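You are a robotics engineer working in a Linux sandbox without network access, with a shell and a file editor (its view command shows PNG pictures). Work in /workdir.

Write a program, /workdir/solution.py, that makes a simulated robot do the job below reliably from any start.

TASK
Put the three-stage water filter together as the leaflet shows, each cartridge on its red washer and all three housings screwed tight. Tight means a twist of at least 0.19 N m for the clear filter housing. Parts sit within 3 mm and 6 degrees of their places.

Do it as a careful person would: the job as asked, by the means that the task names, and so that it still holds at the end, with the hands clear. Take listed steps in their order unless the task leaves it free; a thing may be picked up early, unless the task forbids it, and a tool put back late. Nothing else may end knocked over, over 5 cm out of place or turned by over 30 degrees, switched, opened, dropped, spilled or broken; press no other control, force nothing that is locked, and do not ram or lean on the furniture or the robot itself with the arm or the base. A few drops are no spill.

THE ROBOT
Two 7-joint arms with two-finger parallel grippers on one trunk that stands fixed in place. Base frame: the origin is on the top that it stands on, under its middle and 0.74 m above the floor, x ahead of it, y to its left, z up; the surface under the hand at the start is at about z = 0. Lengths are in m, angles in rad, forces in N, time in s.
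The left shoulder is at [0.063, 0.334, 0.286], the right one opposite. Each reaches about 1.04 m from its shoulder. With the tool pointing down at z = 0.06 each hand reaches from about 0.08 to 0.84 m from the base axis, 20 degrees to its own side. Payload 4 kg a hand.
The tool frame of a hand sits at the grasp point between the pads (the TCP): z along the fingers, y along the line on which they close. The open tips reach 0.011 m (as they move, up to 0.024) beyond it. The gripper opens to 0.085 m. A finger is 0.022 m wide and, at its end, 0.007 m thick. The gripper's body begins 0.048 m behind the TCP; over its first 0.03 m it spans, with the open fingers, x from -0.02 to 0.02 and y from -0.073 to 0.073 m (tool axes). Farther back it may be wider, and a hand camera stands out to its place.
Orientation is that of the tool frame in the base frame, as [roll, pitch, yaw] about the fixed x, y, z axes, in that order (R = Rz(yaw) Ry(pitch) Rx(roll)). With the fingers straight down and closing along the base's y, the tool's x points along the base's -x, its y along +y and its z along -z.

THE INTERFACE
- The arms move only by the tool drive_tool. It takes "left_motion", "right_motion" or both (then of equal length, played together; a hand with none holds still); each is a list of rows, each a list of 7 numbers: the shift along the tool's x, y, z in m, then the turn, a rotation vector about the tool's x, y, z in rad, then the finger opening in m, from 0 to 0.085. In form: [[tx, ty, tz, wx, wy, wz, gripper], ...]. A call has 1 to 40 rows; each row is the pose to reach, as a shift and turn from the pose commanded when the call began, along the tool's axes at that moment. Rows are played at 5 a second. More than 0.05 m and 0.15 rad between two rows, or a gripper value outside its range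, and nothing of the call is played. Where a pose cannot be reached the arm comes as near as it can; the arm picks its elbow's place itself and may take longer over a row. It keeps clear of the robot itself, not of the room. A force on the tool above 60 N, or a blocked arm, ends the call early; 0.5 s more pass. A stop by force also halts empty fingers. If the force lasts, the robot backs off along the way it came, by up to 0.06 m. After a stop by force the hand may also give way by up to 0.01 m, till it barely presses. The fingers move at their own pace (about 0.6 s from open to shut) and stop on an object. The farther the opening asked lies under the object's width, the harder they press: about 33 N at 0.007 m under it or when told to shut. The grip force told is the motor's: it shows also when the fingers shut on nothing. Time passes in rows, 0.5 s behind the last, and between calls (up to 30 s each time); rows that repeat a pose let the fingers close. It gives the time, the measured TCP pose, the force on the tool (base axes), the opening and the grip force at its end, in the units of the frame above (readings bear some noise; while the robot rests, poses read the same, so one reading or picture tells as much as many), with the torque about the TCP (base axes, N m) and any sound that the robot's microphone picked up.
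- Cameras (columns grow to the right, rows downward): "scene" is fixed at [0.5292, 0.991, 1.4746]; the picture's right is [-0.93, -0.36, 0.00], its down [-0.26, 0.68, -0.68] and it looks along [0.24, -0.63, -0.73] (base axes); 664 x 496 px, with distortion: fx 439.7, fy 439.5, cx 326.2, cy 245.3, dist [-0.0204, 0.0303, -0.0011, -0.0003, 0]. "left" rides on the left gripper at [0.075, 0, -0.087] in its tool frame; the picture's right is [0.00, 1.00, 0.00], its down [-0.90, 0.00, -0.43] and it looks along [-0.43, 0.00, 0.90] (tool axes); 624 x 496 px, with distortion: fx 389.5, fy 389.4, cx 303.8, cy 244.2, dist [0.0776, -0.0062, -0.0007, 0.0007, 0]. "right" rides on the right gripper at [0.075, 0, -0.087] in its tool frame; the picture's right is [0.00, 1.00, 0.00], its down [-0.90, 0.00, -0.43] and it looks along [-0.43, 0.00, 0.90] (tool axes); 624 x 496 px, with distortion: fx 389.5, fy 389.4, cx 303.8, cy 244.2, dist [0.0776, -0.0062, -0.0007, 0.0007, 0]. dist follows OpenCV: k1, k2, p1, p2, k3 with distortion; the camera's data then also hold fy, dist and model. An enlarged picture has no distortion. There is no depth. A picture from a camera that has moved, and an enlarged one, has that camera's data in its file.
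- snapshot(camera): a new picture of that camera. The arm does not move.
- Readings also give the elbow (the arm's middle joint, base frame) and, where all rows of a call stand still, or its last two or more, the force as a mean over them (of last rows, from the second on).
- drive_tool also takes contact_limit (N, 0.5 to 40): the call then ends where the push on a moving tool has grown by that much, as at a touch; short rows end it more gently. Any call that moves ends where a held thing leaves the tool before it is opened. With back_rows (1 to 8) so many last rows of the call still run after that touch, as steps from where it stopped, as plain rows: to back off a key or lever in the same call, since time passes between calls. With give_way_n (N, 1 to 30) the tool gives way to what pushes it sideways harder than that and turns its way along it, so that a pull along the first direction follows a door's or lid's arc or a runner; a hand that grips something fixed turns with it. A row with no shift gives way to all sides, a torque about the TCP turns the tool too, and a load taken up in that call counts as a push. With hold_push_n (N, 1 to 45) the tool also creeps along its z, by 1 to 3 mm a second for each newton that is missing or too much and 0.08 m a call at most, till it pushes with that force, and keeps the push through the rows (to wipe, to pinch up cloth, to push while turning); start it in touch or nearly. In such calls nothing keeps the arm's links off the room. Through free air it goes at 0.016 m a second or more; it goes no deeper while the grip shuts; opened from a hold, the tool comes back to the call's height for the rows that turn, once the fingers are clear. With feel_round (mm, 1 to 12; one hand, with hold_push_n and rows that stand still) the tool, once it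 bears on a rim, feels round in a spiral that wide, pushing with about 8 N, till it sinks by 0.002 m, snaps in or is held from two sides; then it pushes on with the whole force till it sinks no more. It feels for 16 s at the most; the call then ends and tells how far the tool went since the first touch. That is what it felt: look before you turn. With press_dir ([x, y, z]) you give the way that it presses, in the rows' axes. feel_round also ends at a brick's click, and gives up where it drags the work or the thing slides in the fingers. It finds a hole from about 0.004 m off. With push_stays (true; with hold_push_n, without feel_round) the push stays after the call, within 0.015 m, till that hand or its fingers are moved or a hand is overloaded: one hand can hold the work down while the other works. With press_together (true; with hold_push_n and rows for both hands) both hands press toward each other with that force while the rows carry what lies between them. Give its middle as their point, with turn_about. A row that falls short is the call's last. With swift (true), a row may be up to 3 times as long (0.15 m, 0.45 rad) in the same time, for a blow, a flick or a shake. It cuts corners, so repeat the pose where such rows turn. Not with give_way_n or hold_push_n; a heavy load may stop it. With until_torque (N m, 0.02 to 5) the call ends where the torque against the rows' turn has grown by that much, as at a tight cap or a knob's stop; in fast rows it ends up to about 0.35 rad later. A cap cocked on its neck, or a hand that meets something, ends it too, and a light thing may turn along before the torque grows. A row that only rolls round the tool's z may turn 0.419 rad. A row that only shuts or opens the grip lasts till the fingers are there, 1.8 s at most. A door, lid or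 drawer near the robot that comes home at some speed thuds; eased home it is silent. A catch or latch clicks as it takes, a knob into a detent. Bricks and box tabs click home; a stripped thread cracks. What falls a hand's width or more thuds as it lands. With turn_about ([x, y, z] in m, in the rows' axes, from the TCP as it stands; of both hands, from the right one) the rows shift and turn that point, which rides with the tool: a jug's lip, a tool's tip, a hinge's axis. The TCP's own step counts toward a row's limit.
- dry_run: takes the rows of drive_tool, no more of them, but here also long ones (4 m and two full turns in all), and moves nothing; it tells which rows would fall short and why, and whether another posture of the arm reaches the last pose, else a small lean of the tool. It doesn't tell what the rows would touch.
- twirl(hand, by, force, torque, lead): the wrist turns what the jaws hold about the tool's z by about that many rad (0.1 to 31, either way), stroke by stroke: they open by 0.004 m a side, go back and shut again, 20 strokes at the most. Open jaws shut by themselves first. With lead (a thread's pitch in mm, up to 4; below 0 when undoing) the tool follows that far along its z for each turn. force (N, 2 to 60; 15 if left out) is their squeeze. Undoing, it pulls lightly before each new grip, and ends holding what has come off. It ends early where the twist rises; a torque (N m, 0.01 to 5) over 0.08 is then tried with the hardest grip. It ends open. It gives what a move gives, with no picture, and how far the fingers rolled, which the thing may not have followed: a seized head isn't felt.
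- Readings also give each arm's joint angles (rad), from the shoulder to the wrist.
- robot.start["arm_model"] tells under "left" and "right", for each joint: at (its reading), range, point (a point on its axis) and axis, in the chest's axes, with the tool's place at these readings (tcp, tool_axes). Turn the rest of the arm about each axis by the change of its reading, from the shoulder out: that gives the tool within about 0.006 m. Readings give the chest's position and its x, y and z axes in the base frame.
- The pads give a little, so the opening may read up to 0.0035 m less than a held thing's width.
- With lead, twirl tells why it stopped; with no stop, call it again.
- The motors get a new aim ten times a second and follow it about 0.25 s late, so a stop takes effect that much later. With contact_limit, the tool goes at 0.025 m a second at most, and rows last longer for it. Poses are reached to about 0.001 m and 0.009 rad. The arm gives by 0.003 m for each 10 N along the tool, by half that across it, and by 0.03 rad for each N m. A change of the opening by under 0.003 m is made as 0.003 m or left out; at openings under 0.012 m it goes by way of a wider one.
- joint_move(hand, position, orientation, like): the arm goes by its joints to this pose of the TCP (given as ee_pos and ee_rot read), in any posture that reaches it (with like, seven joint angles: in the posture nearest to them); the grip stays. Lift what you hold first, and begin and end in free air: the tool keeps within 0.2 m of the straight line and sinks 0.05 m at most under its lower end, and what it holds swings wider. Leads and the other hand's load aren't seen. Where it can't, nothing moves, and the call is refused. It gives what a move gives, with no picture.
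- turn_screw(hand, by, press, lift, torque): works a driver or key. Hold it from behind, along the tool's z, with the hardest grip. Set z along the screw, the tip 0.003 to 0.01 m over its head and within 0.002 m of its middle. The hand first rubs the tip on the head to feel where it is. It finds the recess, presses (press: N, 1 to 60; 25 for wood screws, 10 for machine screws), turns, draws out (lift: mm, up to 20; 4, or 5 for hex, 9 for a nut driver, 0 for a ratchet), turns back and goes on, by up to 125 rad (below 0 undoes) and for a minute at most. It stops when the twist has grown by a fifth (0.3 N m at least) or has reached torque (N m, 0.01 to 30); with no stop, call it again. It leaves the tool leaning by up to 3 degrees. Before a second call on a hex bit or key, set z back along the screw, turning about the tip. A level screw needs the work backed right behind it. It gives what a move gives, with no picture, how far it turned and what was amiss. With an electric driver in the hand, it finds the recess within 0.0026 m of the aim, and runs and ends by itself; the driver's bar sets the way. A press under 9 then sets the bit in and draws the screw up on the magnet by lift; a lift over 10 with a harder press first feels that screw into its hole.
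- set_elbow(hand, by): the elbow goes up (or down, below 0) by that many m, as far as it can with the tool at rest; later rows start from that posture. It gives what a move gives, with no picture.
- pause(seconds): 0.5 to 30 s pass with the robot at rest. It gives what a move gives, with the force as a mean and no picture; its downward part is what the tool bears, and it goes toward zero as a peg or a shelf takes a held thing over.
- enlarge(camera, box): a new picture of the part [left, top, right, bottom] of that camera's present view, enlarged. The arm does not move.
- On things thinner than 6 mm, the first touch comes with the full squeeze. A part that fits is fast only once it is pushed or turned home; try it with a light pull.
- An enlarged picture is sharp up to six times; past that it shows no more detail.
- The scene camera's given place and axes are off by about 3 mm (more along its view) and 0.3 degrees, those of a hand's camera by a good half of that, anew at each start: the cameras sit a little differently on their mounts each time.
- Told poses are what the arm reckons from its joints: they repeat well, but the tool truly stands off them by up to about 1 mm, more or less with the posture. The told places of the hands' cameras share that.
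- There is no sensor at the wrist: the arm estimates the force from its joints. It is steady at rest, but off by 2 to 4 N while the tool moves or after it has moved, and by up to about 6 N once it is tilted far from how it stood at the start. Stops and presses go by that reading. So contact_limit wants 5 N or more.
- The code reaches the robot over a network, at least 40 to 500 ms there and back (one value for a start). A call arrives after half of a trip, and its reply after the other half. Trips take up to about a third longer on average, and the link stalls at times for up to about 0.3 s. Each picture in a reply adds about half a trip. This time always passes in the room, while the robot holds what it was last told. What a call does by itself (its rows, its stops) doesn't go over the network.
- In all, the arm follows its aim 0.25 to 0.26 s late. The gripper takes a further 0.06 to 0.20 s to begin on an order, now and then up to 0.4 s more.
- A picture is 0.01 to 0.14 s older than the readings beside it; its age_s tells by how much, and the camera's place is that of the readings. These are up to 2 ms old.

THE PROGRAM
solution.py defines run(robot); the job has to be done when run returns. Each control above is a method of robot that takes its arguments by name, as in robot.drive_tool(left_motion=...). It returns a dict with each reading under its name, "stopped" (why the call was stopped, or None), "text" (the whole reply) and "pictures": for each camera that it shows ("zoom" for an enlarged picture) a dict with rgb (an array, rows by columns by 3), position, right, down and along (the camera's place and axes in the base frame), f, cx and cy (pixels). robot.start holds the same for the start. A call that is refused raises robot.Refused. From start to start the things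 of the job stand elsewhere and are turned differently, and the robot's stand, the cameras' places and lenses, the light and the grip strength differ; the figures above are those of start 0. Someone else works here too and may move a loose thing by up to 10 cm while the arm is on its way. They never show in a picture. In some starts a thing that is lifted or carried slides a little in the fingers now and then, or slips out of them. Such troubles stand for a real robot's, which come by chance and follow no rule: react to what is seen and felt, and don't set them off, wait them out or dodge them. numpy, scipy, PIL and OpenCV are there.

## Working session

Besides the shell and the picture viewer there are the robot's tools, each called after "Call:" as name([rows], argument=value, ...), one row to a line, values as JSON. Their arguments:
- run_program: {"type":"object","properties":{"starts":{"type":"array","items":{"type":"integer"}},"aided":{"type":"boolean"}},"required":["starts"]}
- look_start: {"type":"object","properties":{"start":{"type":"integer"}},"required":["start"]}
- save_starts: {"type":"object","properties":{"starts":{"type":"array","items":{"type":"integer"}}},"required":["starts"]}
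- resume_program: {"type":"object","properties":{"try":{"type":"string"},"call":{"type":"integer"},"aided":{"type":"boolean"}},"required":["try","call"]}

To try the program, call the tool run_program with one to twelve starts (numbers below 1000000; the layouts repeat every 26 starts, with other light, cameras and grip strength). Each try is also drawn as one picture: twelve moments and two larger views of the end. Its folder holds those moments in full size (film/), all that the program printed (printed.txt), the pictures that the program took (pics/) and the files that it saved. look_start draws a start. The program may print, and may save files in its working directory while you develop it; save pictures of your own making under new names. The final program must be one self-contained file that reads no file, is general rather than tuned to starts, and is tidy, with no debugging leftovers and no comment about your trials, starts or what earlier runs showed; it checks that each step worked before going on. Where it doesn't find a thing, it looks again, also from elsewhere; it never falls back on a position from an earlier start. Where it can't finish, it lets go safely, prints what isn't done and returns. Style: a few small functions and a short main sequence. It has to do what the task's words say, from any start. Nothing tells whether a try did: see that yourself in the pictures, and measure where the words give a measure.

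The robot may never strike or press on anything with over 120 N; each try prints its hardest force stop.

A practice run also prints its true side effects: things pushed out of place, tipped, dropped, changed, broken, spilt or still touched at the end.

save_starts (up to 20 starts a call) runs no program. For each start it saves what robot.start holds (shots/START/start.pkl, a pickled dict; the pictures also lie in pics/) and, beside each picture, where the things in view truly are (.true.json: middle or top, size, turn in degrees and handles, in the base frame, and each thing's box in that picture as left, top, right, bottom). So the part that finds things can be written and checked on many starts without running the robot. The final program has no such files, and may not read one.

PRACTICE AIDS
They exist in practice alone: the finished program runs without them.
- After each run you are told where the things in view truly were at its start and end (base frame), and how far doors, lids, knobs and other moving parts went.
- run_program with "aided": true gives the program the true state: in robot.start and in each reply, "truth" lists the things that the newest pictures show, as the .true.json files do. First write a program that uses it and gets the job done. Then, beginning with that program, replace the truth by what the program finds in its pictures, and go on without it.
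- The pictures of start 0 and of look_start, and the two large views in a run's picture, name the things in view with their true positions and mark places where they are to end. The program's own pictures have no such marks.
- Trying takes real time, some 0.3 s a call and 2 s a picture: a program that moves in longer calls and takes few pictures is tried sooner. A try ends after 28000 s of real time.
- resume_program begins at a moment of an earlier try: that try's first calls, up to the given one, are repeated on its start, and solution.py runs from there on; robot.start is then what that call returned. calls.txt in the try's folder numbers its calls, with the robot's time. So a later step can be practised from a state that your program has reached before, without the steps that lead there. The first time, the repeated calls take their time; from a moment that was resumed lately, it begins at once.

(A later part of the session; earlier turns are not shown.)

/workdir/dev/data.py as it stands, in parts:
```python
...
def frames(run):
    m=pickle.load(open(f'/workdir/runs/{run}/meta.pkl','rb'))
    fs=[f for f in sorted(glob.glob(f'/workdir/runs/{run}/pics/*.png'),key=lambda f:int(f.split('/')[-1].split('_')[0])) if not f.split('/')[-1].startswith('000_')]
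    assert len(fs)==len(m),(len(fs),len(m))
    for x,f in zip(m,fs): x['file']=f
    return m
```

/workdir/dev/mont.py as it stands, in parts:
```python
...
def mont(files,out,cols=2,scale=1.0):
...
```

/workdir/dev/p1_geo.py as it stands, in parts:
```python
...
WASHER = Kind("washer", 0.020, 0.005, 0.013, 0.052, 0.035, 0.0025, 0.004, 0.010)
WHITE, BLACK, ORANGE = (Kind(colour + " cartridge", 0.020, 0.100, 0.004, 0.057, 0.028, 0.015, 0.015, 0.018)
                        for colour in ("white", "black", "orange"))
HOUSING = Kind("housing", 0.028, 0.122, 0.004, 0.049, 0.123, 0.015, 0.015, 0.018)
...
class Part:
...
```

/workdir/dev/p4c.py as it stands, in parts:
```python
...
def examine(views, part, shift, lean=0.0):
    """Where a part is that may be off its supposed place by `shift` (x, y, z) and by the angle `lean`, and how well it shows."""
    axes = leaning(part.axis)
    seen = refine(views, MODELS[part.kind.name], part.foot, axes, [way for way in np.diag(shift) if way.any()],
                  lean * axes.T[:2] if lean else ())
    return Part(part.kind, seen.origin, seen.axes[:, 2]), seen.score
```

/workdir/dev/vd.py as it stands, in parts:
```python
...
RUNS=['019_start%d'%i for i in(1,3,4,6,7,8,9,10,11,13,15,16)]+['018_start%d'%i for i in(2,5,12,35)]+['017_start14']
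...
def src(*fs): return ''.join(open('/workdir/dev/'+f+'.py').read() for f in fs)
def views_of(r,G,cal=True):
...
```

```bash
cd /workdir/dev; cat p3_plan.py p5_task.py
```

```text
# ---------------------------------------------------------------- what stands where

@dataclass(eq=False)
class Part:
    kind: Kind
    foot: np.ndarray
    colour: str = ""
    axis: np.ndarray = field(default_factory=UP.copy)

    def solid(self):
        return cylinder(self.foot, self.foot + self.kind.height * self.axis, self.kind.radius)


def beyond(point, direction):
    """The room past a point, which the robot has not looked at; it may use a little more beside its shoulders."""
    normal, offset = -direction, -point @ direction
    return [block([[*normal, offset - 0.04]]), block([[*normal, offset], [-1, 0, 0, -0.18]])]


class Bench:
    """The base and the leaflet as (x, y, yaw), the loose parts, and the (kind, stage) of those that are fitted."""

    def __init__(self, base, leaflet, loose):
        self.base, self.leaflet, self.loose, self.fitted = base, leaflet, loose, []
        housings, others = (np.mean([part.foot for part in loose if (part.kind is HOUSING) == flag], 0) * [1, 1, 0]
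                            for flag in (True, False))
        row = unit(others - housings)
        self.limits = beyond(others + 0.24 * row, row) + beyond(housings - 0.33 * row, -row)

    def seat(self, kind, stage):
        return placed(self.base, np.array([SOCKETS[stage], 0, kind.seat]))

    def solids(self, part=None, stage=None):
        """Everything to keep clear of, but for one loose part or what stands on one socket."""
        plate = box([-0.16, -0.055, 0], [0.16, 0.055, BASE_TOP])
        tap = box([0.125, -0.063, 0], [0.139, 0.028, 0.213])
        leaflet = [[1, 0, 0, 0.215], [-1, 0, 0, 0.215], [0, -0.876, 0.483, 0.089], [0, 0.985, 0.171, 0.1], [0, 0, 1, 0.27]]
        stacks = [cylinder(self.seat(WASHER, s) * [1, 1, 0], self.seat(WASHER, s) + 0.02 * UP, 0.024) for s in range(3) if s != stage]
        stacks += [Part(kind, self.seat(kind, s)).solid() for kind, s in self.fitted if s != stage]
        return ([block([[0, 0, 1, 0]]), block(plate, self.base), block(tap, self.base), block(leaflet, self.leaflet)]
                + stacks + self.limits + MAST + [other.solid() for other in self.loose if other is not part])


# ---------------------------------------------------------------- planning

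MAST = [cylinder([0.02, 0, 0], [0.02, 0, 0.1], 0.065), cylinder([0.005, 0, 0.08], [-0.165, 0, 0.85], 0.03)]
YAWS = np.radians(np.arange(0, 360, 15))
LIFT = 0.12
STROKE_OPENING = 0.066
Stance = namedtuple("Stance", "cost axes q")


def gaps(arm, q, solids):
    """For each posture and solid, the gap to the arm, its hand and its load."""
    _, _, p, axes = arm.forward(q)
    links, riders = arm.link_points(q), p[:, None] + arm.body() @ axes.transpose(0, 2, 1)
    return np.column_stack([np.minimum(solid(links).min(1) - LINK_RADIUS, solid(riders).min(1)) for solid in solids])


def route(arm, goal, solids):
    """Postures that lead from the present one to the goal in straight, free joint moves; none if none are found."""
    need = np.minimum(0.025, gaps(arm, np.array([arm.q, goal]), solids).min(0) - 0.003)

    def free(a, b):
        q = np.linspace(a, b, 3 + int(np.abs(b - a) @ [30, 30, 20, 20, 12, 12, 4]))
        return all((gaps(arm, part, solids) >= need).all() for part in (q[::6], q))

    def shortened(path):
        last = next(i for i in range(len(path) - 1, 0, -1) if i == 1 or free(path[0], path[i]))
        return [path[last]] + (shortened(path[last:]) if last < len(path) - 1 else [])

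    if free(arm.q, goal):
        return [goal]
    random, trees = np.random.default_rng(0), ([[arm.q]], [[goal]])
    vias = arm.q + random.random((1500, 1)) * (goal - arm.q) + random.normal(0, np.linspace(0.1, 0.8, 1500)[:, None], (1500, 7))
    for via in vias[(arm.slack(vias) > 0.05) & (gaps(arm, vias, solids) >= need).all(1)]:
        nearest = [min(tree, key=lambda path: np.linalg.norm(path[-1] - via)) for tree in trees]
        joined = [free(path[-1], via) for path in nearest]
        if all(joined):
            return shortened(nearest[0] + [via] + nearest[1][::-1])
        if any(joined):
            trees[joined[1]].append(nearest[joined[1]] + [via])
    return []


def travel(arm, goal, solids):
    """Takes the arm along a free route, in pieces short enough for joint_move to run them straight."""
    start, ends = arm.q, route(arm, goal, solids + [arm.column()] + arm.other.solids(arm.other.q))
    if not ends:
        raise Trouble(f"no free way for the {arm.side} arm")
    for end in ends:
        pieces = int(np.ceil(max(np.abs(end - start)[:6].max(), 1e-3) / 0.9))
        for q in np.linspace(start, end, pieces + 1)[1:]:
            stopped = arm.swing(q)
            if stopped:
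                raise Trouble(f"the {arm.side} arm was stopped on its way ({stopped})")
        start = end


def make_room(arm, postures, solids):
    """Takes the other arm up and out of the space that this one is about to sweep."""
    idle, options = arm.other, []
    swept = [solid for a, b in zip([arm.q] + postures, postures) for q in np.linspace(a, b, 3) for solid in arm.solids(q)]
    if gaps(idle, idle.q, swept).min() > 0.08:
        return
    for x, y, yaw in product((0.25, 0.4, 0.52), (0.12, 0.25, 0.4, 0.55, 0.66), YAWS[::6]):
        stance = best_stance(idle, [(np.array([x, y * np.sign(idle.shoulder[1]), 0.4]), downward(yaw))], solids, idle.q)
        if stance and gaps(idle, stance.q, solids).min() > 0.01:
            options.append((stance.cost - 20 * min(gaps(idle, stance.q, swept).min(), 0.15), stance.q))
    for _, q in sorted(options, key=lambda option: option[0])[:6]:
        if route(idle, q, solids + [idle.column()] + arm.solids(arm.q)):
            return travel(idle, q, solids)


def best_stance(arm, poses, solids, near):
    """The best way for the arm to pass through these tool poses, with its posture at the first; None if there is none."""
    q = np.array([arm.postures(p, axes) for p, axes in poses])
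    slack = np.minimum(arm.slack(q).min(0), np.abs(q[..., 5]).min(0) + 0.1)
    steady = (np.abs(np.diff(q[..., :6], axis=0)) < 0.9).all((0, 2)) & (np.abs(np.diff(q[..., 6], axis=0)) < 2).all(0)
    usable = np.flatnonzero((slack > 0.06) & steady)
    if not len(usable):
        return None
    links = arm.link_points(q[:, usable].reshape(-1, 7)).reshape(len(poses), len(usable), -1, 3)
    gap = np.min([solid(links).min((0, 2)) for solid in solids + [arm.other.column()]], 0) - LINK_RADIUS
    cost = (6 * np.maximum(0.35 - slack[usable], 0) + 30 * np.maximum(0.05 - gap, 0) + 0.4 * np.abs(SWIVELS[usable % len(SWIVELS)])
            + 2 * np.maximum(np.abs(q[0, usable, 2]) - 1.3, 0) + np.abs(q[0, usable] - near) @ [0.1, 0.1, 0.1, 0.1, 0.1, 0.1, 0.05]
            + np.where(gap > 0.01, 0, np.inf))
    best = cost.argmin()
    return Stance(cost[best], poses[0][1], q[0, usable[best]]) if gap[best] > 0.01 else None


def clearance(points, p, axes, solids):
    return min(solid(p + points @ axes.T).min() for solid in solids)


def grasp_place(kind, foot, axes, axis=UP):
    """Where the TCP is when the hand, turned to `axes`, holds a part that has its foot there."""
    return foot + (kind.height - kind.depth) * axis - (tip_reach(2 * kind.radius) - kind.pad) * axes[:, 2]


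def peek_place(kind, seat, axes):
    """Where the TCP is when the camera sees a socket past, or through, the part that the hand holds over it."""
    side = unit(axes[:, 0] * [1, 1, 0])
    aside = 0 if kind is HOUSING else 0.038 + 0.045 * axes[:, 2] @ side
    return grasp_place(kind, seat, axes) + kind.entry * UP - aside * side


def work_stance(arm, kind, places, tilt, solids, near):
    """The best stance of this tilt for going through places(axes), the last of which is the one of the work."""
    hand, stances = hand_points(2 * kind.radius + kind.play), []
    for yaw in YAWS:
        axes = downward(yaw, tilt)
        way = places(axes)
        load = part_points(kind) - grasp_place(kind, 0, axes)
        gap = min([clearance(hand, way[-1], axes, solids[1:] + [arm.column(), arm.other.column()])]
                  + [clearance(np.vstack([hand, load @ axes]), p, axes, solids) for p in way[:-1]])
        stance = gap > 0.003 and best_stance(arm, [(p, axes) for p in way], solids, near)
        if stance:
            stances.append(stance._replace(cost=stance.cost + 150 * max(0.012 - gap, 0) + 10 * max(0.04 - gap, 0)))
    return min(stances, key=lambda stance: stance.cost, default=None)


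def pick_stance(arm, bench, part, tilt):
    def places(axes):
        return [grasp_place(part.kind, part.foot, axes) + rise * UP for rise in (LIFT, 0)]
    return work_stance(arm, part.kind, places, tilt, bench.solids(part), arm.q)


def fit_stance(arm, bench, part, stage, tilt, near):
    def places(axes):
        peek = peek_place(part.kind, seat, axes)
        return [peek + 0.04 * UP, peek, grasp_place(part.kind, seat, axes)]
    seat = bench.seat(part.kind, stage)
    return work_stance(arm, part.kind, places, tilt, bench.solids(part, stage), near)


def choose_grasp(arms, bench, part, stage):
    """The arm, and its stances for picking a part up and for fitting it with the same grasp."""
    lowest, best = np.inf, None
    for tilt, arm in product(np.radians([0, 10, -10, 20, -20, 30, -30, -40]), arms):
        extra = 3 * abs(tilt)
        pick = extra < lowest and pick_stance(arm, bench, part, tilt)
        fit = pick and extra + pick.cost < lowest and fit_stance(arm, bench, part, stage, tilt, pick.q)
        if fit and extra + pick.cost + fit.cost < lowest:
            lowest, best = extra + pick.cost + fit.cost, (arm, pick, fit)
    if not best:
        raise Trouble(f"neither arm can take the {part.kind.name} to its socket")
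    return best


def choose_strokes(arms, bench, stage):
    """The arm that screws a housing down, the angle of its strokes and the stance at which they begin."""
    solids, columns, options = bench.solids(stage=stage), [arm.column() for arm in arms], []
    p = grasp_place(HOUSING, bench.seat(HOUSING, stage), downward(0))
    for tilt in np.radians([0, 10, -10]):
        gap = np.array([clearance(hand_points(STROKE_OPENING), p, downward(yaw, tilt), solids + columns) for yaw in YAWS])
        for arm, steps, first in product(arms, (10, 8, 6, 4), range(len(YAWS))):
            sweep = first - np.arange(steps + 1)
            poses = [(p + rise * UP, downward(YAWS[i], tilt)) for rise, i in [(0.055, first), *product([0], sweep[::2])]]
            stance = gap[sweep].min() > 0.003 and best_stance(arm, poses, solids, arm.q)
            if stance:
                options.append((stance.cost + 8 / steps + 150 * max(0.007 - gap[sweep].min(), 0), arm, steps * YAWS[1], stance))
        if options:
            return min(options, key=lambda option: option[0])[1:]
    raise Trouble("neither arm can turn the housing")


# ---------------------------------------------------------------- the job

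def look_round(arm, place, solids):
    """Pictures of the table from high over a place, with the hand rolled to four sides."""
    stance = best_stance(arm, [(np.append(place[:2], 0.39), downward(0))], MAST, arm.q)
    rolls = np.sort((stance.q[6] + YAWS[::6] + np.pi) % (2 * np.pi) - np.pi).clip(-2.9, 2.9)[::1 if arm.q[6] < 0 else -1]
    travel(arm, np.append(stance.q[:6], rolls[0]), solids)
    views = [look(arm, "survey")]
    for roll in rolls[1:]:
        arm.roll((roll - arm.q[6]) * arm.signs[6])
        views.append(look(arm, "survey"))
    return views


def survey(arms, solids):
    """Pictures from over the middle of the table, and from over what stands at each end of the base."""
    views = []
    for arm in sorted(arms, key=lambda arm: abs(arm.p[1])):
        views += look_round(arm, [0.33, 0.57 * arm.shoulder[1]], solids)
    base = find_base(views)
    for end in placed(base, np.outer([-0.3, 0.3], X)):
        arm = min(arms, key=lambda arm: np.linalg.norm(arm.p - end))
        if np.linalg.norm((arm.p - end)[:2]) > 0.2:
            views += look_round(arm, [max(end[0], 0.25), end[1]], MAST + [block([[0, 0, 1, 0.28]])])
    return views


def glide(arm, p, axes=None):
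    stopped = arm.slide(p, axes)
    if stopped:
        raise Trouble(f"the {arm.side} hand was stopped ({stopped})")


def lower(arm, p):
    """Lowers the hand till it is there or touches something; gives the height that it fell short by."""
    arm.slide(p, step=0.004, contact_limit=8)
    return arm.p[2] - p[2]


def holds(arm, kind):
    return abs(arm.width - 2 * kind.radius) < 0.006


def pick(arm, bench, part, stance):
    kind, planned = part.kind, part.foot
    arm.grip(2 * kind.radius + kind.play)
    travel(arm, stance.q, bench.solids())
    for rise in (LIFT, kind.depth + kind.pad + 0.015):
        if rise < LIFT:
            glide(arm, grasp_place(kind, part.foot, stance.axes) + rise * UP, stance.axes)
        part.foot = find_part(look(arm, ("pick", kind.name, rise)), part)
        if np.linalg.norm(part.foot - planned) > 0.012:
            raise Trouble(f"the {kind.name} has been moved")
    p = grasp_place(kind, part.foot, stance.axes)
    glide(arm, p + (kind.depth + kind.pad + 0.01) * UP, stance.axes)
    if lower(arm, p) > 0.003:
        raise Trouble(f"the fingers do not get round the {kind.name}")
    arm.grip(2 * kind.radius - 0.012)
    log("gripped", arm.width, arm.p - p)
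    if not holds(arm, kind):
        raise Trouble(f"the fingers missed the {kind.name}")
    arm.load = (part_points(kind) + part.foot - arm.p) @ arm.axes
    bench.loose.remove(part)
    glide(arm, arm.p + LIFT * UP)


def place(arm, bench, part, stage, stance):
    kind = part.kind
    travel(arm, stance.q, bench.solids())
    glide(arm, peek_place(kind, bench.seat(kind, stage), stance.axes), stance.axes)
    view = look(arm, ("peek", kind.name, stage))
    seat, offset = find_seat(view, bench, kind, stage), arm.p - find_load(view, arm, part)
    log("in hand", (offset - grasp_place(kind, 0, arm.axes)) @ arm.axes, arm.width)
    glide(arm, seat + offset + kind.entry * UP, stance.axes)
    glide(arm, seat + offset + (kind.entry - 0.003) * UP, stance.axes)
    short = lower(arm, seat + offset - 0.002 * UP) - 0.002
    log("lowered", kind.name, stage, short, arm.p - seat - offset)
    if short > (0.008 if kind is WASHER else 0.003):
        arm.drive([[0] * 6 + [arm.opening]] * 3, hold_push_n=10, feel_round=4, press_dir=(-UP @ arm.axes).tolist())
        short = (arm.p - seat - offset)[2]
        log("felt", arm.p - seat - offset)
    if short > (0.012 if kind is WASHER else 0.004):
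        raise Trouble(f"the {kind.name} does not go onto its socket")
    arm.grip(2 * kind.radius + kind.play)
    arm.load = np.zeros((0, 3))
    glide(arm, arm.p + 0.09 * UP)
    check_fitted(look(arm, ("check", kind.name, stage)), bench, kind, stage)
    bench.fitted.append((kind, stage))


def screw(arms, bench, stage):
    arm, stroke, stance = choose_strokes(arms, bench, stage)
    log("screw", arm.side, np.degrees(stroke))
    make_room(arm, [stance.q], bench.solids())
    arm.grip(STROKE_OPENING)
    travel(arm, stance.q, bench.solids())
    p = grasp_place(HOUSING, find_seat(look(arm, ("screw", stage)), bench, HOUSING, stage), downward(0))
    down = -stance.axes[2]
    fastest = 0.4 if down[2] > 0.999 else 0.14
    glide(arm, p + 0.04 * UP, stance.axes)
    if lower(arm, p) > 0.003:
        raise Trouble("the fingers do not get round the housing")
    turned, shut, tight = 0.0, 2 * HOUSING.radius - 0.012, False
    while not tight and turned < (THREAD_TURNS + 2) * 2 * np.pi:
        arm.grip(shut)
        step = fastest if turned + stroke < THREAD_TURNS * 2 * np.pi - 0.5 else 0.14
        stopped = arm.roll(stroke, down, step, PITCH, until_torque=0.45)
        log(" stroke", round(turned, 2), arm.twist, arm.q, ((arm.p - p) * 1000).round(1), stopped and stopped[:60])
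        twists = []
        while stopped and not tight and len(twists) < 8:
            arm.roll(0.03, down, lead=PITCH)
            twists.append(arm.twist)
            tight = arm.twist > 0.55 or sum(twists[-3:]) > 3 * 0.38
        if twists:
            log("  nudges", twists)
        angle = Rotation.from_matrix(stance.axes.T @ arm.axes).as_rotvec() @ down if stopped else stroke
        turned += angle
        arm.grip(STROKE_OPENING)
        if not tight:
            arm.roll(-angle, down, fastest, PITCH)
    log("turned", turned)
    glide(arm, arm.p + 0.07 * UP)
    look(arm, ("screwed", stage))
    if not tight:
        raise Trouble("the housing does not come tight")


def fit(arms, bench, kind, stage):
    parts = [part for part in bench.loose if part.kind is kind and part.colour in ("", STAGES[stage])]
    part = min(parts, key=lambda part: np.linalg.norm(part.foot - bench.seat(kind, stage)))
    arm, over_part, over_socket = choose_grasp(arms, bench, part, stage)
    log("==", kind.name, stage, arm.side, round(np.degrees(np.arcsin(-over_part.axes[2, 0]))))
    make_room(arm, [over_part.q, over_socket.q], bench.solids())
    pick(arm, bench, part, over_part)
    place(arm, bench, part, stage, over_socket)


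def job(robot):
    arms = [Arm(robot, "left"), Arm(robot, "right")]
    arms[0].other, arms[1].other = arms[::-1]
    for arm in arms:
        arm.slide(arm.p + np.clip(0.36 - arm.p[2], 0, 0.06) * UP)
    unseen = [block([[0, 0, 1, 0.28]])] + MAST
    for arm in arms:
        outward = np.sign(arm.shoulder[1]) * Y
        unseen += beyond(max(0.33, arm.p @ outward + 0.1) * outward, outward)
    bench = find_bench(survey(arms, unseen))
    for kind, stage in [*product((WASHER, CARTRIDGE), range(3)), *product([HOUSING], (2, 1, 0))]:
        for attempt in range(3):
            try:
                fit(arms, bench, kind, stage)
                break
            except Trouble as trouble:
                log("TROUBLE", trouble)
                arm = min(arms, key=lambda arm: arm.p[2])
                look(arm, ("trouble",))
                if holds(arm, kind) and arm.opening < 2 * kind.radius:
                    raise
                arm.load = np.zeros((0, 3))
                arm.grip(0.06)
                arm.slide(arm.p + (0.3 - arm.p[2]) * UP)
                views = look_round(arm, [max(arm.p[0], 0.25), arm.p[1]], bench.solids())
                refresh(bench, views)
        if kind is HOUSING:
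            screw(arms, bench, stage)
```

```bash
cd /workdir/dev; cat aid.py mock.py vd.py data.py v7.py v8.py par.sh; ls /workdir /workdir/runs; cat /workdir/build.sh 2>/dev/null
```

```text
import pickle, traceback
np.set_printoptions(precision=4, suppress=True, linewidth=200)
META, FORCE, CLOCK = [], {}, [0]
_note = Arm.note
def note(self, reply):
    FORCE[self.side] = np.array(reply[self.side + "_force"]); CLOCK[0] = reply["time"]
    return _note(self, reply)
Arm.note = note
def log(*a): print(f"{CLOCK[0]:.0f}", *[round(x, 4) if isinstance(x, float) else x for x in a])
def look(arm, tag):
    r = arm.robot.snapshot(camera=arm.side)
    META.append(dict(tag=tag, side=arm.side, p=arm.p, axes=arm.axes, width=arm.width, truth=r.get("truth"), q=arm.q))
    if tag[0] in ("screwed",): log(tag, [(t["centre"], t["yaw"]) for t in r["truth"] if "filter housing" in t["name"] and t["centre"][2] > 0.09])
    return META[-1]
NAMES = {"washer": WASHER, " cartridge": CARTRIDGE, "filter housing": HOUSING}
def true_parts(view):
    return [Part(k, np.array([*t["centre"][:2], t["foot_top_z"][0]]), t["name"].split()[0] if k is CARTRIDGE else "")
            for t in view["truth"] for n, k in NAMES.items() if n in t["name"]]
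def true_pose(views, name):
    t = [t for v in views for t in v["truth"] if name in t["name"]][0]
    return np.array([*t["centre"][:2], np.radians(t["yaw"])])
def find_base(views): return true_pose(views, 'base')
def find_bench(views):
    loose = []
    for p in [p for v in views for p in true_parts(v)]:
        if all(np.linalg.norm(p.foot - o.foot) > 0.02 for o in loose): loose.append(p)
    log("parts", len(loose))
    return Bench(true_pose(views, "base"), true_pose(views, "leaflet"), loose)
def refresh(bench, views):
    for t in {str(t["centre"]): t for v in views for t in v["truth"]}.values():
        if t.get("tilt"): log("TILTED", t); raise RuntimeError("lying")
    try: bench.base = true_pose(views, "base")
    except IndexError: pass
    seen = []
    for p in [p for v in views for p in true_parts(v)]:
        if p.foot[2] < 0.045 and all(np.linalg.norm(p.foot - o.foot) > 0.02 for o in seen): seen.append(p)
    kinds = {p.kind for p in seen}
    bench.loose = seen + [p for p in bench.loose if p.kind not in kinds]
def find_part(view, part):
    c = [p.foot for p in true_parts(view) if p.kind is part.kind and p.colour == part.colour]
    if not c: raise Trouble("not in view")
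    return min(c, key=lambda f: np.linalg.norm(f - part.foot))
def find_seat(view, bench, kind, stage):
    pose = true_pose([view], "base")
    if np.abs(pose - bench.base).max() > 0.001: log("base changed", pose - bench.base)
    bench.base = pose
    return bench.seat(kind, stage)
def find_load(view, arm, part):
    guess = Part(part.kind, arm.p - grasp_place(part.kind, 0, arm.axes), part.colour)
    foot = find_part(view, guess)
    log("load", [(t["tilt"], t["foot_top_z"]) for t in view["truth"] if np.linalg.norm(np.array(t["centre"][:2]) - foot[:2]) < 0.002])
    if np.linalg.norm(foot - guess.foot) > 0.03: raise Trouble("lost")
    return foot
def check_fitted(view, bench, kind, stage):
    seat = bench.seat(kind, stage)
    c = [p.foot - seat for p in true_parts(view) if p.kind is kind]
    log("fitted", min(c, key=np.linalg.norm) if c else None)
def run(robot):
    try: job(robot); log("DONE")
    except Exception: log(traceback.format_exc()[-600:])
    pickle.dump(META, open("meta.pkl", "wb"))
    print(" " * 2000)
import pickle,sys,time,traceback
import numpy as np
SRC=''.join(open('/workdir/dev/'+f).read() for f in('p1_geo.py','p2_arm.py','p3_plan.py','p5_task.py'))
exec(SRC)
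np.set_printoptions(precision=3,suppress=True,linewidth=200)
L=pickle.load(open('/workdir/dev/layouts.pkl','rb'))
def world(s,jit=None):
    T=L[s%26];g=lambda k:[t for t in T if k in t['name']]
    pose=lambda t:np.array([*t['centre'][:2],np.radians(t['yaw'])])+(0 if jit is None else jit.uniform(-1,1,3)*[.015,.008,.08])
    w=pose(g('white sed')[0]);loose=[]
    for x,c in((0,'white'),(0.07,'black'),(-0.07,'orange')):
        loose+=[Part(CARTRIDGE,placed(w,np.array([x,0,0.004])),c),Part(WASHER,placed(w,np.array([x,-0.093,0.013])))]
    h=pose(g('housing tray')[0])
    for x,y in((-0.062,-0.045),(0.062,-0.045),(0,0.045)):loose.append(Part(HOUSING,placed(h,np.array([x,y,0.004]))))
    return Bench(pose(g('base')[0]),pose(g('leaflet')[0]),loose)
class Mock:
    class Refused(Exception):pass
    def __init__(s,n):
        s.start=pickle.load(open(f'/workdir/shots/{n%26}/start.pkl','rb'));s.bench=world(n,np.random.default_rng(n) if n>=26 else None)
        s.k={k:Arm(s,k) for k in('left','right')};s.t=0;s.calls=0;s.turned=0;s.warn=[];s.w={k:0.085 for k in s.k}
        for a in s.k.values():a.q=a.follow(a.q,a.p,a.axes)
    def reply(s,stopped=None):
        r={'stopped':stopped};s.calls+=1;s.t+=0.7
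        for k,a in s.k.items():
            _,_,p,ax=(v[0] for v in a.forward(a.q))
            r.update({k+'_ee_pos':p,k+'_ee_rot':Rotation.from_matrix(ax).as_euler('xyz'),k+'_joint angles':a.q,k+'_width':s.w[k],k+'_wrist_torque':[0,0,0.7 if s.turned>18.8 else .1],k+'_force':[0,0,0]})
        return r
    def joint_move(s,hand,position,orientation,like):
        a=s.k[hand];s.t+=np.abs(a.q-like).max()/0.45;a.q=np.array(like);s.turned=0;return s.reply()
    def drive_tool(s,left_motion=None,right_motion=None,**kw):
        k='left' if left_motion else 'right';rows=np.array(left_motion or right_motion);a=s.k[k]
        assert 1<=len(rows)<=40
        _,_,p,ax=(v[0] for v in a.forward(a.q))
        for r in rows:
            a.q=a.follow(a.q,p+ax@r[:3],ax@Rotation.from_rotvec(r[3:6]).as_matrix());s.t+=0.2
            if a.slack(a.q)<-0.0:s.warn.append(f'limit {k} {a.q.round(2)}')
        o=rows[-1,6];s.w[k]=o+0.012 if min(abs(o-0.028),abs(o-0.044))<1e-6 else o
        if 'until_torque' in kw:
            s.turned+=rows[-1,5]
            if s.turned>18.8:return s.reply('torque')
        return s.reply()
LOG=[]
def log(*a):LOG.append(' '.join(map(str,a)))
def look(arm,tag):return arm.robot
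def find_base(v):return v[0].bench.base
def find_bench(v):return v[0].bench
def find_part(v,part):return part.foot
def find_seat(v,bench,kind,stage):return bench.seat(kind,stage)
def find_load(v,arm,part):return arm.p-grasp_place(part.kind,0,arm.axes)
def check_fitted(*a):pass
if __name__=='__main__':
  for n in map(int,sys.argv[1:]):
    m=Mock(n);t=time.time();LOG.clear()
    try:job(m);res='ok'
    except Exception as e:res='FAIL '+str([l for l in LOG if l.startswith(('==','TROU','screw'))][-2:])+' '+traceback.format_exc().splitlines()[-1]
    print(n,res,f'sim {m.t:.0f}s calls {m.calls} cpu {time.time()-t:.0f}s',m.warn[:1],flush=True)
# vision test helpers
import sys,glob,pickle,types,time
sys.path.insert(0,'/workdir/dev')
import data,cam,mont
import numpy as np
np.set_printoptions(precision=2,suppress=True,linewidth=200)
RUNS=['019_start%d'%i for i in(1,3,4,6,7,8,9,10,11,13,15,16)]+['018_start%d'%i for i in(2,5,12,35)]+['017_start14']
def tru(f,name): return [t for t in f['truth'] if name in t['name']]
def src(*fs): return ''.join(open('/workdir/dev/'+f+'.py').read() for f in fs)
def views_of(r,G,cal=True):
    F=data.frames(r);C={}
    for f in F:
        p=cam.load(f['file'])
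        if f['side'] not in C: C[f['side']]=G['Camera'](p,f['p'],f['axes'])
        f['view']=G['View'](C[f['side']],p['rgb'],f['p'],f['axes'],f['width'])
    if cal:
        for s,c in C.items(): c.calibrate([f['view'] for f in F[:8] if f['side']==s])
    return F
def first_survey(F):
    n=[f['tag']!='survey' for f in F].index(True);return F[:n]
import pickle,glob,sys,numpy as np
sys.path.insert(0,'/workdir/dev')
import cam
def frames(run):
    m=pickle.load(open(f'/workdir/runs/{run}/meta.pkl','rb'))
    fs=[f for f in sorted(glob.glob(f'/workdir/runs/{run}/pics/*.png'),key=lambda f:int(f.split('/')[-1].split('_')[0])) if not f.split('/')[-1].startswith('000_')]
    assert len(fs)==len(m),(len(fs),len(m))
    for x,f in zip(m,fs): x['file']=f
    return m
from vd import *
exec(src('p1_geo','p2_arm','p4a','p4b'))
def housing(dark,thick,k):
    st=k*BLUE-dark*BRIGHT
    return mirrored(True, arc(0.028, 0, (1, -1), st, (0, 90), 8, thick), arc(0.028, 0.011, (-1, 1), k * BLUE, (0, 70), 5, thick),
        arc(0.0285, 0.082, (0.3, -2), k * BLUE, (0, 75), 10), arc(0.0285, 0.114, (-0.3, 2), k * BLUE, (0, 75), 10),
        flank(0.0282, 0.084, 0.112, st, 4, thick), arc(0.0285, 0.112, (1, 0.5), st, (80, 180), 12, thick))
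ALT={'cur':MODELS['housing'],'d0':housing(0,.0012,5),'d2':housing(2,.0012,5),'d2t2':housing(2,.002,5),'k8':housing(2,.0012,8),'k8d0':housing(0,.0012,8)}
for n in map(int,sys.argv[1:]):
    r=RUNS[n]
    F=first_survey(views_of(r,globals()));V=[f['view'] for f in F]
    T=list({str(t['centre']):t for f in F for t in f['truth']}.values());g=lambda k:[t for t in T if k in t['name']]
    pose=lambda t,d=0:np.array([*t['centre'][:2],np.radians(t['yaw']+d)])
    out=f'{n} '
    def blank(P):
        for v in V:v.blank(P)
    def test(model,key,z):
        c=search(V,model,grid(0.005,z),[np.eye(3)],0.005,7)
        S=sorted([refine(V,model,o,a,0.005*LEVEL) for o,a in c],key=lambda s:-s.score)
        d=np.array([min(np.linalg.norm((s.origin-t['centre'])[:2]) for t in g(key))*1000 for s in S]);sc=np.array([s.score for s in S])
        return f'{(d<8).sum()} {d[d<8].max():.1f} {sc[d<8].min():.2f}/{sc[d>8].max():.2f} | '
    blank(placed(pose(g('leaflet')[0],-90),np.array([(x,y,z) for x,z in((.1,0),(-.1,0),(-.05,.27)) for y in(-.215,.215)])))
    out+=test(MODELS['washer'],'washer',.013)
    for t in g('washer'):blank(Part(WASHER._replace(radius=.023),np.array([*t['centre'][:2],.013])).points())
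    blank(placed(pose(g('base')[0]),np.array(list(product((-.163,.163),(-.058,.058),(0,.04))))))
    out+=test(MODELS['white cartridge'],' cartridge',.004)
    for t in g(' cartridge'):blank(Part(WHITE._replace(radius=.023),np.array([*t['centre'][:2],.004])).points())
    for k,m in ALT.items(): out+=k+' '+test(m,'filter housing',.004)
    print(out,flush=True)
from vd import *
exec(src('p1_geo','p2_arm','p3a_bench','p4a','p4b','p4c'))
for n in map(int,sys.argv[1:]):
    r=RUNS[n]
    F=first_survey(views_of(r,globals()));V=[f['view'] for f in F]
    T=list({str(t['centre']):t for f in F for t in f['truth']}.values());g=lambda k:[t for t in T if k in t['name']]
    pose=lambda t,d=0:np.array([*t['centre'][:2],np.radians(t['yaw']+d)])
    out=f'{n} '
    def blank(P):
        for v in V:v.blank(P)
    blank(placed(pose(g('leaflet')[0],-90),LEAFLET))
    for t in g('washer'):blank(Part(WASHER._replace(radius=.023),np.array([*t['centre'][:2],.013])).points())
    for kind in(WHITE,BLACK,ORANGE):
        t=g(kind.name.split()[0])[0]
        c=search(V,MODELS[kind.name],grid(0.005,.004),[np.eye(3)],0.005,7)
        S=sorted([examine(V,Part(kind,o),[.005,.005,0]) for o,a in c],key=lambda s:-s[1])
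        d=lambda s,t:np.linalg.norm((s[0].foot-t['centre'])[:2])*1000
        good=[s for s in S if d(s,t)<8][0];bad=[s for s in S if min(d(s,u) for u in g(' cartridge'))>8][0]
        out+=f'{kind.name[0]}={cartridge_kind(V,good[0]).name[0]} {d(good,t):.1f} {good[1]:.2f}/{bad[1]:.2f} {bad[0].foot[:2]} | '
    print(out,flush=True)
#!/bin/bash
# par.sh script from to
export OMP_NUM_THREADS=1 OPENBLAS_NUM_THREADS=1
(python3 $1 $(seq $2 2 $3) > /tmp/a.txt 2>&1 & python3 $1 $(seq $(($2+1)) 2 $3) > /tmp/b.txt 2>&1; wait); sort -s -n -k1,1 /tmp/a.txt /tmp/b.txt
/workdir:
dev
pics
runs
shots
solution.py
start0
view

/workdir/runs:
003_start7
004_start12
005_start12
006_start12
007_start12
008_start12
009_start12
010_start12
011_start7
012_start0
012_start5
013_start1
013_start10
013_start11
013_start12
013_start13
013_start2
013_start3
013_start4
013_start6
013_start7
013_start8
013_start9
014_start1
015_start1
016_start1
017_start14
017_start19
018_start0
018_start12
018_start19
018_start2
018_start35
018_start5
019_start1
019_start10
019_start11
019_start13
019_start15
019_start16
019_start3
019_start4
019_start6
019_start7
019_start8
019_start9
```

```bash
cd /workdir/dev; cat > s1.py <<'E'
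from vd import *
r=sys.argv[1]
F=data.frames(r)
sel=[f for f in F if f['tag']!='survey']
print([(i,f['tag']) for i,f in enumerate(sel)])
print(sel[2]['truth'][:3])
idx=list(map(int,sys.argv[2:]))
mont.mont([sel[i]['file'] for i in idx],'/workdir/view/m.png',3,0.8)
E
python3 s1.py 019_start3 0 1 2 3 13 14 15 25 26 27 28 29
```

```text
[(0, ('pick', 'washer', 0.12)), (1, ('pick', 'washer', 0.0215)), (2, ('peek', 'washer', 0)), (3, ('check', 'washer', 0)), (4, ('pick', 'washer', 0.12)), (5, ('pick', 'washer', 0.0215)), (6, ('peek', 'washer', 1)), (7, ('check', 'washer', 1)), (8, ('pick', 'washer', 0.12)), (9, ('pick', 'washer', 0.0215)), (10, ('peek', 'washer', 2)), (11, ('check', 'washer', 2)), (12, ('pick', 'cartridge', 0.12)), (13, ('pick', 'cartridge', 0.045)), (14, ('peek', 'cartridge', 0)), (15, ('check', 'cartridge', 0)), (16, ('pick', 'cartridge', 0.12)), (17, ('pick', 'cartridge', 0.045)), (18, ('peek', 'cartridge', 1)), (19, ('check', 'cartridge', 1)), (20, ('pick', 'cartridge', 0.12)), (21, ('pick', 'cartridge', 0.045)), (22, ('peek', 'cartridge', 2)), (23, ('check', 'cartridge', 2)), (24, ('pick', 'housing', 0.12)), (25, ('pick', 'housing', 0.045)), (26, ('peek', 'housing', 2)), (27, ('check', 'housing', 2)), (28, ('screw', 2)), (29, ('screwed', 2)), (30, ('pick', 'housing', 0.12)), (31, ('pick', 'housing', 0.045)), (32, ('peek', 'housing', 1)), (33, ('check', 'housing', 1)), (34, ('screw', 1)), (35, ('screwed', 1)), (36, ('pick', 'housing', 0.12)), (37, ('pick', 'housing', 0.045)), (38, ('peek', 'housing', 0)), (39, ('check', 'housing', 0)), (40, ('screw', 0)), (41, ('screwed', 0))]
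[{'name': 'water filter base', 'centre': [0.213, -0.192, 0.106], 'size': [0.32, 0.11, 0.211], 'yaw': -91.0, 'tilt': 0, 'foot_top_z': [0.0, 0.211]}, {'name': 'red sealing washer', 'centre': [0.175, 0.176, 0.016], 'size': [0.04, 0.038, 0.005], 'yaw': -90.0, 'tilt': 0, 'foot_top_z': [0.013, 0.018]}, {'name': 'red sealing washer', 'centre': [0.175, 0.106, 0.016], 'size': [0.04, 0.038, 0.005], 'yaw': -90.0, 'tilt': 0, 'foot_top_z': [0.013, 0.018]}]
```

View /workdir/view/m.png

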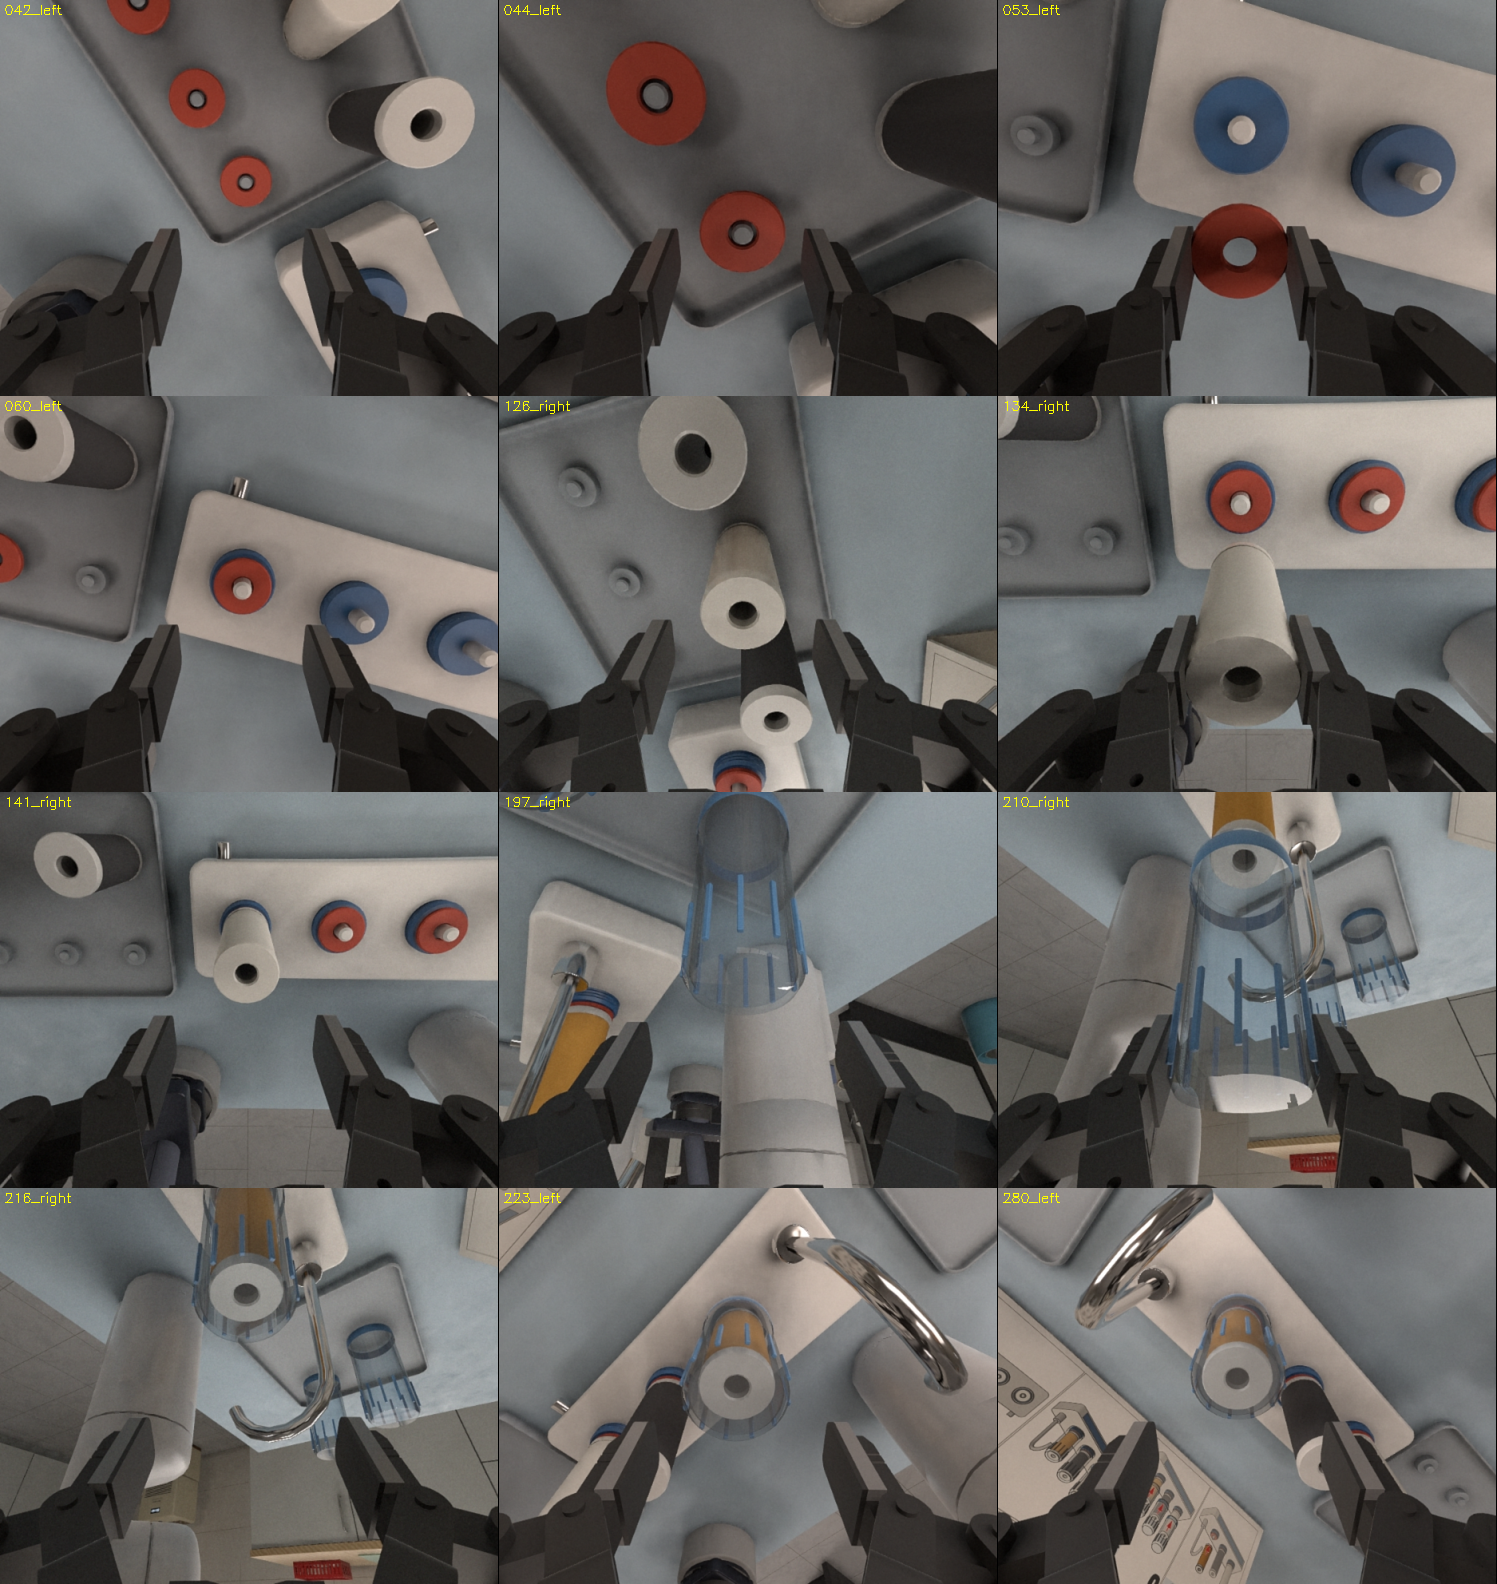

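```bash
cd /workdir/dev; cat > v9.py <<'E'
from vd import *
exec(src('p1_geo','p2_arm','p3a_bench','p4a','p4b','p4c'))
def kind_of(t):
    n=t['name']
    return WASHER if 'washer' in n else HOUSING if 'filter housing' in n else {'white':WHITE,'black':BLACK,'orange':ORANGE}[n.split()[0]] if ' cartridge' in n else None
def tparts(f): return [Part(kind_of(t),np.array([*t['centre'][:2],t['foot_top_z'][0]])) for t in f['truth'] if kind_of(t)]
rng=np.random.default_rng(0)
if __name__=='__main__':
  for n in map(int,sys.argv[1:]):
    F=views_of(RUNS[n],globals());out={}
    for i,f in enumerate(F):
        if f['tag'][0]=='pick' and f['tag'][2]>0.1:
            g=F[i+1];name=f['tag'][1]
            if g['tag'][0]!='pick':continue
            P=min([p for p in tparts(g) if name in p.kind.name],key=lambda p:np.linalg.norm((p.foot-g['p'])[:2]))
            guess=Part(P.kind,np.append(P.foot[:2]+rng.uniform(-.004,.004,2),P.kind.rest))
            a,sa=examine([f['view']],guess,[.008,.008,0]);b,sb=examine([f['view'],g['view']],a,[.004,.004,0])
            out.setdefault(name,[]).append(f"{np.linalg.norm((a.foot-P.foot)[:2])*1e3:.1f}({sa:.2f}) {np.linalg.norm((b.foot-P.foot)[:2])*1e3:.1f}({sb:.2f})")
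    print(n,' || '.join(', '.join(v) for v in out.values()),flush=True)
E
time ./par.sh v9.py 0 16
```

```text
0 0.2(0.78) 0.2(0.75), 0.6(0.78) 0.4(0.72), 0.3(0.77) 0.6(0.72) || 0.5(0.76) 0.9(0.73), 0.9(0.82) 1.1(0.79), 0.8(0.89) 1.2(0.81) || 1.9(0.51) 1.7(0.52), 1.5(0.51) 1.5(0.52), 1.4(0.51) 1.4(0.50)
1 1.3(0.75) 1.0(0.69), 1.3(0.75) 1.2(0.58), 0.6(0.75) 0.8(0.55) || 1.7(0.91) 1.7(0.93), 1.6(0.76) 1.6(0.73), 0.9(0.87) 1.1(0.80) || 1.7(0.50) 1.1(0.48), 0.9(0.47) 0.6(0.49), 0.9(0.52) 0.8(0.52)
2 0.9(0.73) 0.6(0.58), 0.2(0.77) 0.1(0.72), 1.1(0.76) 1.2(0.71) || 0.7(0.76) 0.5(0.74), 0.4(0.77) 0.3(0.76), 0.5(0.87) 0.8(0.80) || 1.5(0.51) 1.2(0.49), 1.7(0.52) 1.6(0.54), 0.3(0.51) 0.4(0.52)
3 0.5(0.76) 0.8(0.61), 0.8(0.76) 1.0(0.70), 0.8(0.73) 1.1(0.67) || 2.2(0.78) 1.5(0.69), 0.7(0.81) 0.9(0.80), 0.9(0.90) 1.4(0.82) || 2.1(0.46) 2.0(0.48), 1.8(0.54) 1.5(0.53), 1.7(0.47) 1.5(0.49)
4 1.1(0.74) 0.7(0.68), 1.5(0.75) 0.9(0.68), 0.4(0.74) 0.3(0.68) || 1.4(0.90) 1.4(0.84), 1.0(0.85) 0.8(0.73), 0.7(0.88) 0.8(0.87) || 1.2(0.37) 1.0(0.40), 1.0(0.43) 1.1(0.42), 1.7(0.41) 1.5(0.44)
5 0.5(0.76) 0.4(0.61), 0.6(0.77) 0.8(0.72), 0.3(0.76) 0.5(0.71) || 1.5(0.76) 1.4(0.72), 1.0(0.80) 1.1(0.80), 1.2(0.89) 1.5(0.85) || 2.5(0.50) 2.1(0.51), 0.8(0.46) 0.9(0.46), 1.3(0.52) 0.8(0.50)
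6 1.0(0.75) 0.4(0.64), 1.6(0.75) 1.1(0.67), 2.0(0.74) 1.2(0.66) || 1.1(0.76) 1.2(0.73), 1.2(0.78) 1.4(0.79), 1.3(0.89) 1.8(0.82) || 2.4(0.52) 2.1(0.53), 1.9(0.55) 1.7(0.54)
7 1.3(0.75) 1.0(0.58), 1.1(0.74) 0.8(0.59), 1.3(0.75) 0.9(0.62) || 1.2(0.74) 1.1(0.72), 1.7(0.81) 1.6(0.83), 2.0(0.88) 2.2(0.81) || 2.0(0.47) 1.8(0.51), 1.8(0.53) 1.6(0.54), 1.8(0.49) 2.0(0.50)
8 0.7(0.74) 0.6(0.68), 0.8(0.74) 0.6(0.57), 1.3(0.74) 1.1(0.58) || 0.8(0.68) 1.1(0.66), 0.3(0.80) 0.7(0.79), 0.3(0.89) 0.7(0.82) || 2.7(0.46) 1.9(0.45), 1.2(0.52) 1.2(0.54)
9 1.0(0.77) 1.1(0.63), 0.9(0.78) 0.6(0.72), 0.1(0.77) 0.4(0.72) || 1.7(0.72) 1.4(0.69), 0.7(0.78) 1.0(0.79), 0.7(0.89) 1.3(0.79) || 2.0(0.51) 1.4(0.51), 0.9(0.52) 0.7(0.54), 1.0(0.50) 1.0(0.52)
10 0.6(0.75) 0.6(0.59), 1.2(0.76) 1.5(0.67), 1.5(0.77) 1.2(0.75) || 1.4(0.77) 1.2(0.76), 0.6(0.77) 0.3(0.75), 0.9(0.86) 0.9(0.76) || 1.6(0.48) 0.5(0.49), 0.4(0.50) 0.6(0.51), 0.6(0.48) 0.6(0.50)
11 0.5(0.76) 0.3(0.59), 0.2(0.75) 0.2(0.58), 0.5(0.77) 0.6(0.73) || 2.0(0.77) 1.9(0.74), 0.9(0.79) 1.1(0.76), 1.4(0.84) 1.7(0.75) || 2.3(0.50) 2.1(0.51), 1.2(0.49) 1.4(0.49), 1.8(0.48) 1.3(0.49)
12 0.8(0.76) 0.7(0.69), 0.3(0.76) 0.2(0.62)
13 0.8(0.70) 0.7(0.55), 0.5(0.71) 0.3(0.51), 0.5(0.71) 0.4(0.51) || 1.0(0.87) 1.1(0.88), 0.7(0.82) 0.6(0.82), 0.8(0.90) 0.7(0.81) || 0.6(0.28) 0.6(0.26), 1.4(0.24) 1.1(0.27)
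14 0.6(0.76) 1.0(0.66), 0.6(0.75) 1.1(0.63), 0.3(0.75) 0.6(0.63) || 0.6(0.88) 1.0(0.88), 0.7(0.80) 1.2(0.81), 0.3(0.89) 0.8(0.86) || 1.7(0.39) 1.4(0.42)
15 0.4(0.75) 0.3(0.63), 0.8(0.75) 0.6(0.59), 1.4(0.71) 1.3(0.52) || 1.3(0.91) 1.5(0.91), 1.1(0.78) 1.2(0.80), 0.8(0.90) 1.3(0.84) || 1.6(0.51) 1.7(0.54), 0.7(0.54) 0.7(0.54)
16 1.0(0.76) 1.0(0.72), 0.7(0.78) 0.5(0.73), 1.1(0.76) 1.0(0.71) || 1.3(0.78) 1.2(0.77), 0.6(0.75) 0.9(0.76), 0.2(0.89) 0.6(0.81) || 1.4(0.45) 1.4(0.45), 1.5(0.56) 0.8(0.54)
real	0m10.369s
user	0m18.446s
sys	0m1.228s
```

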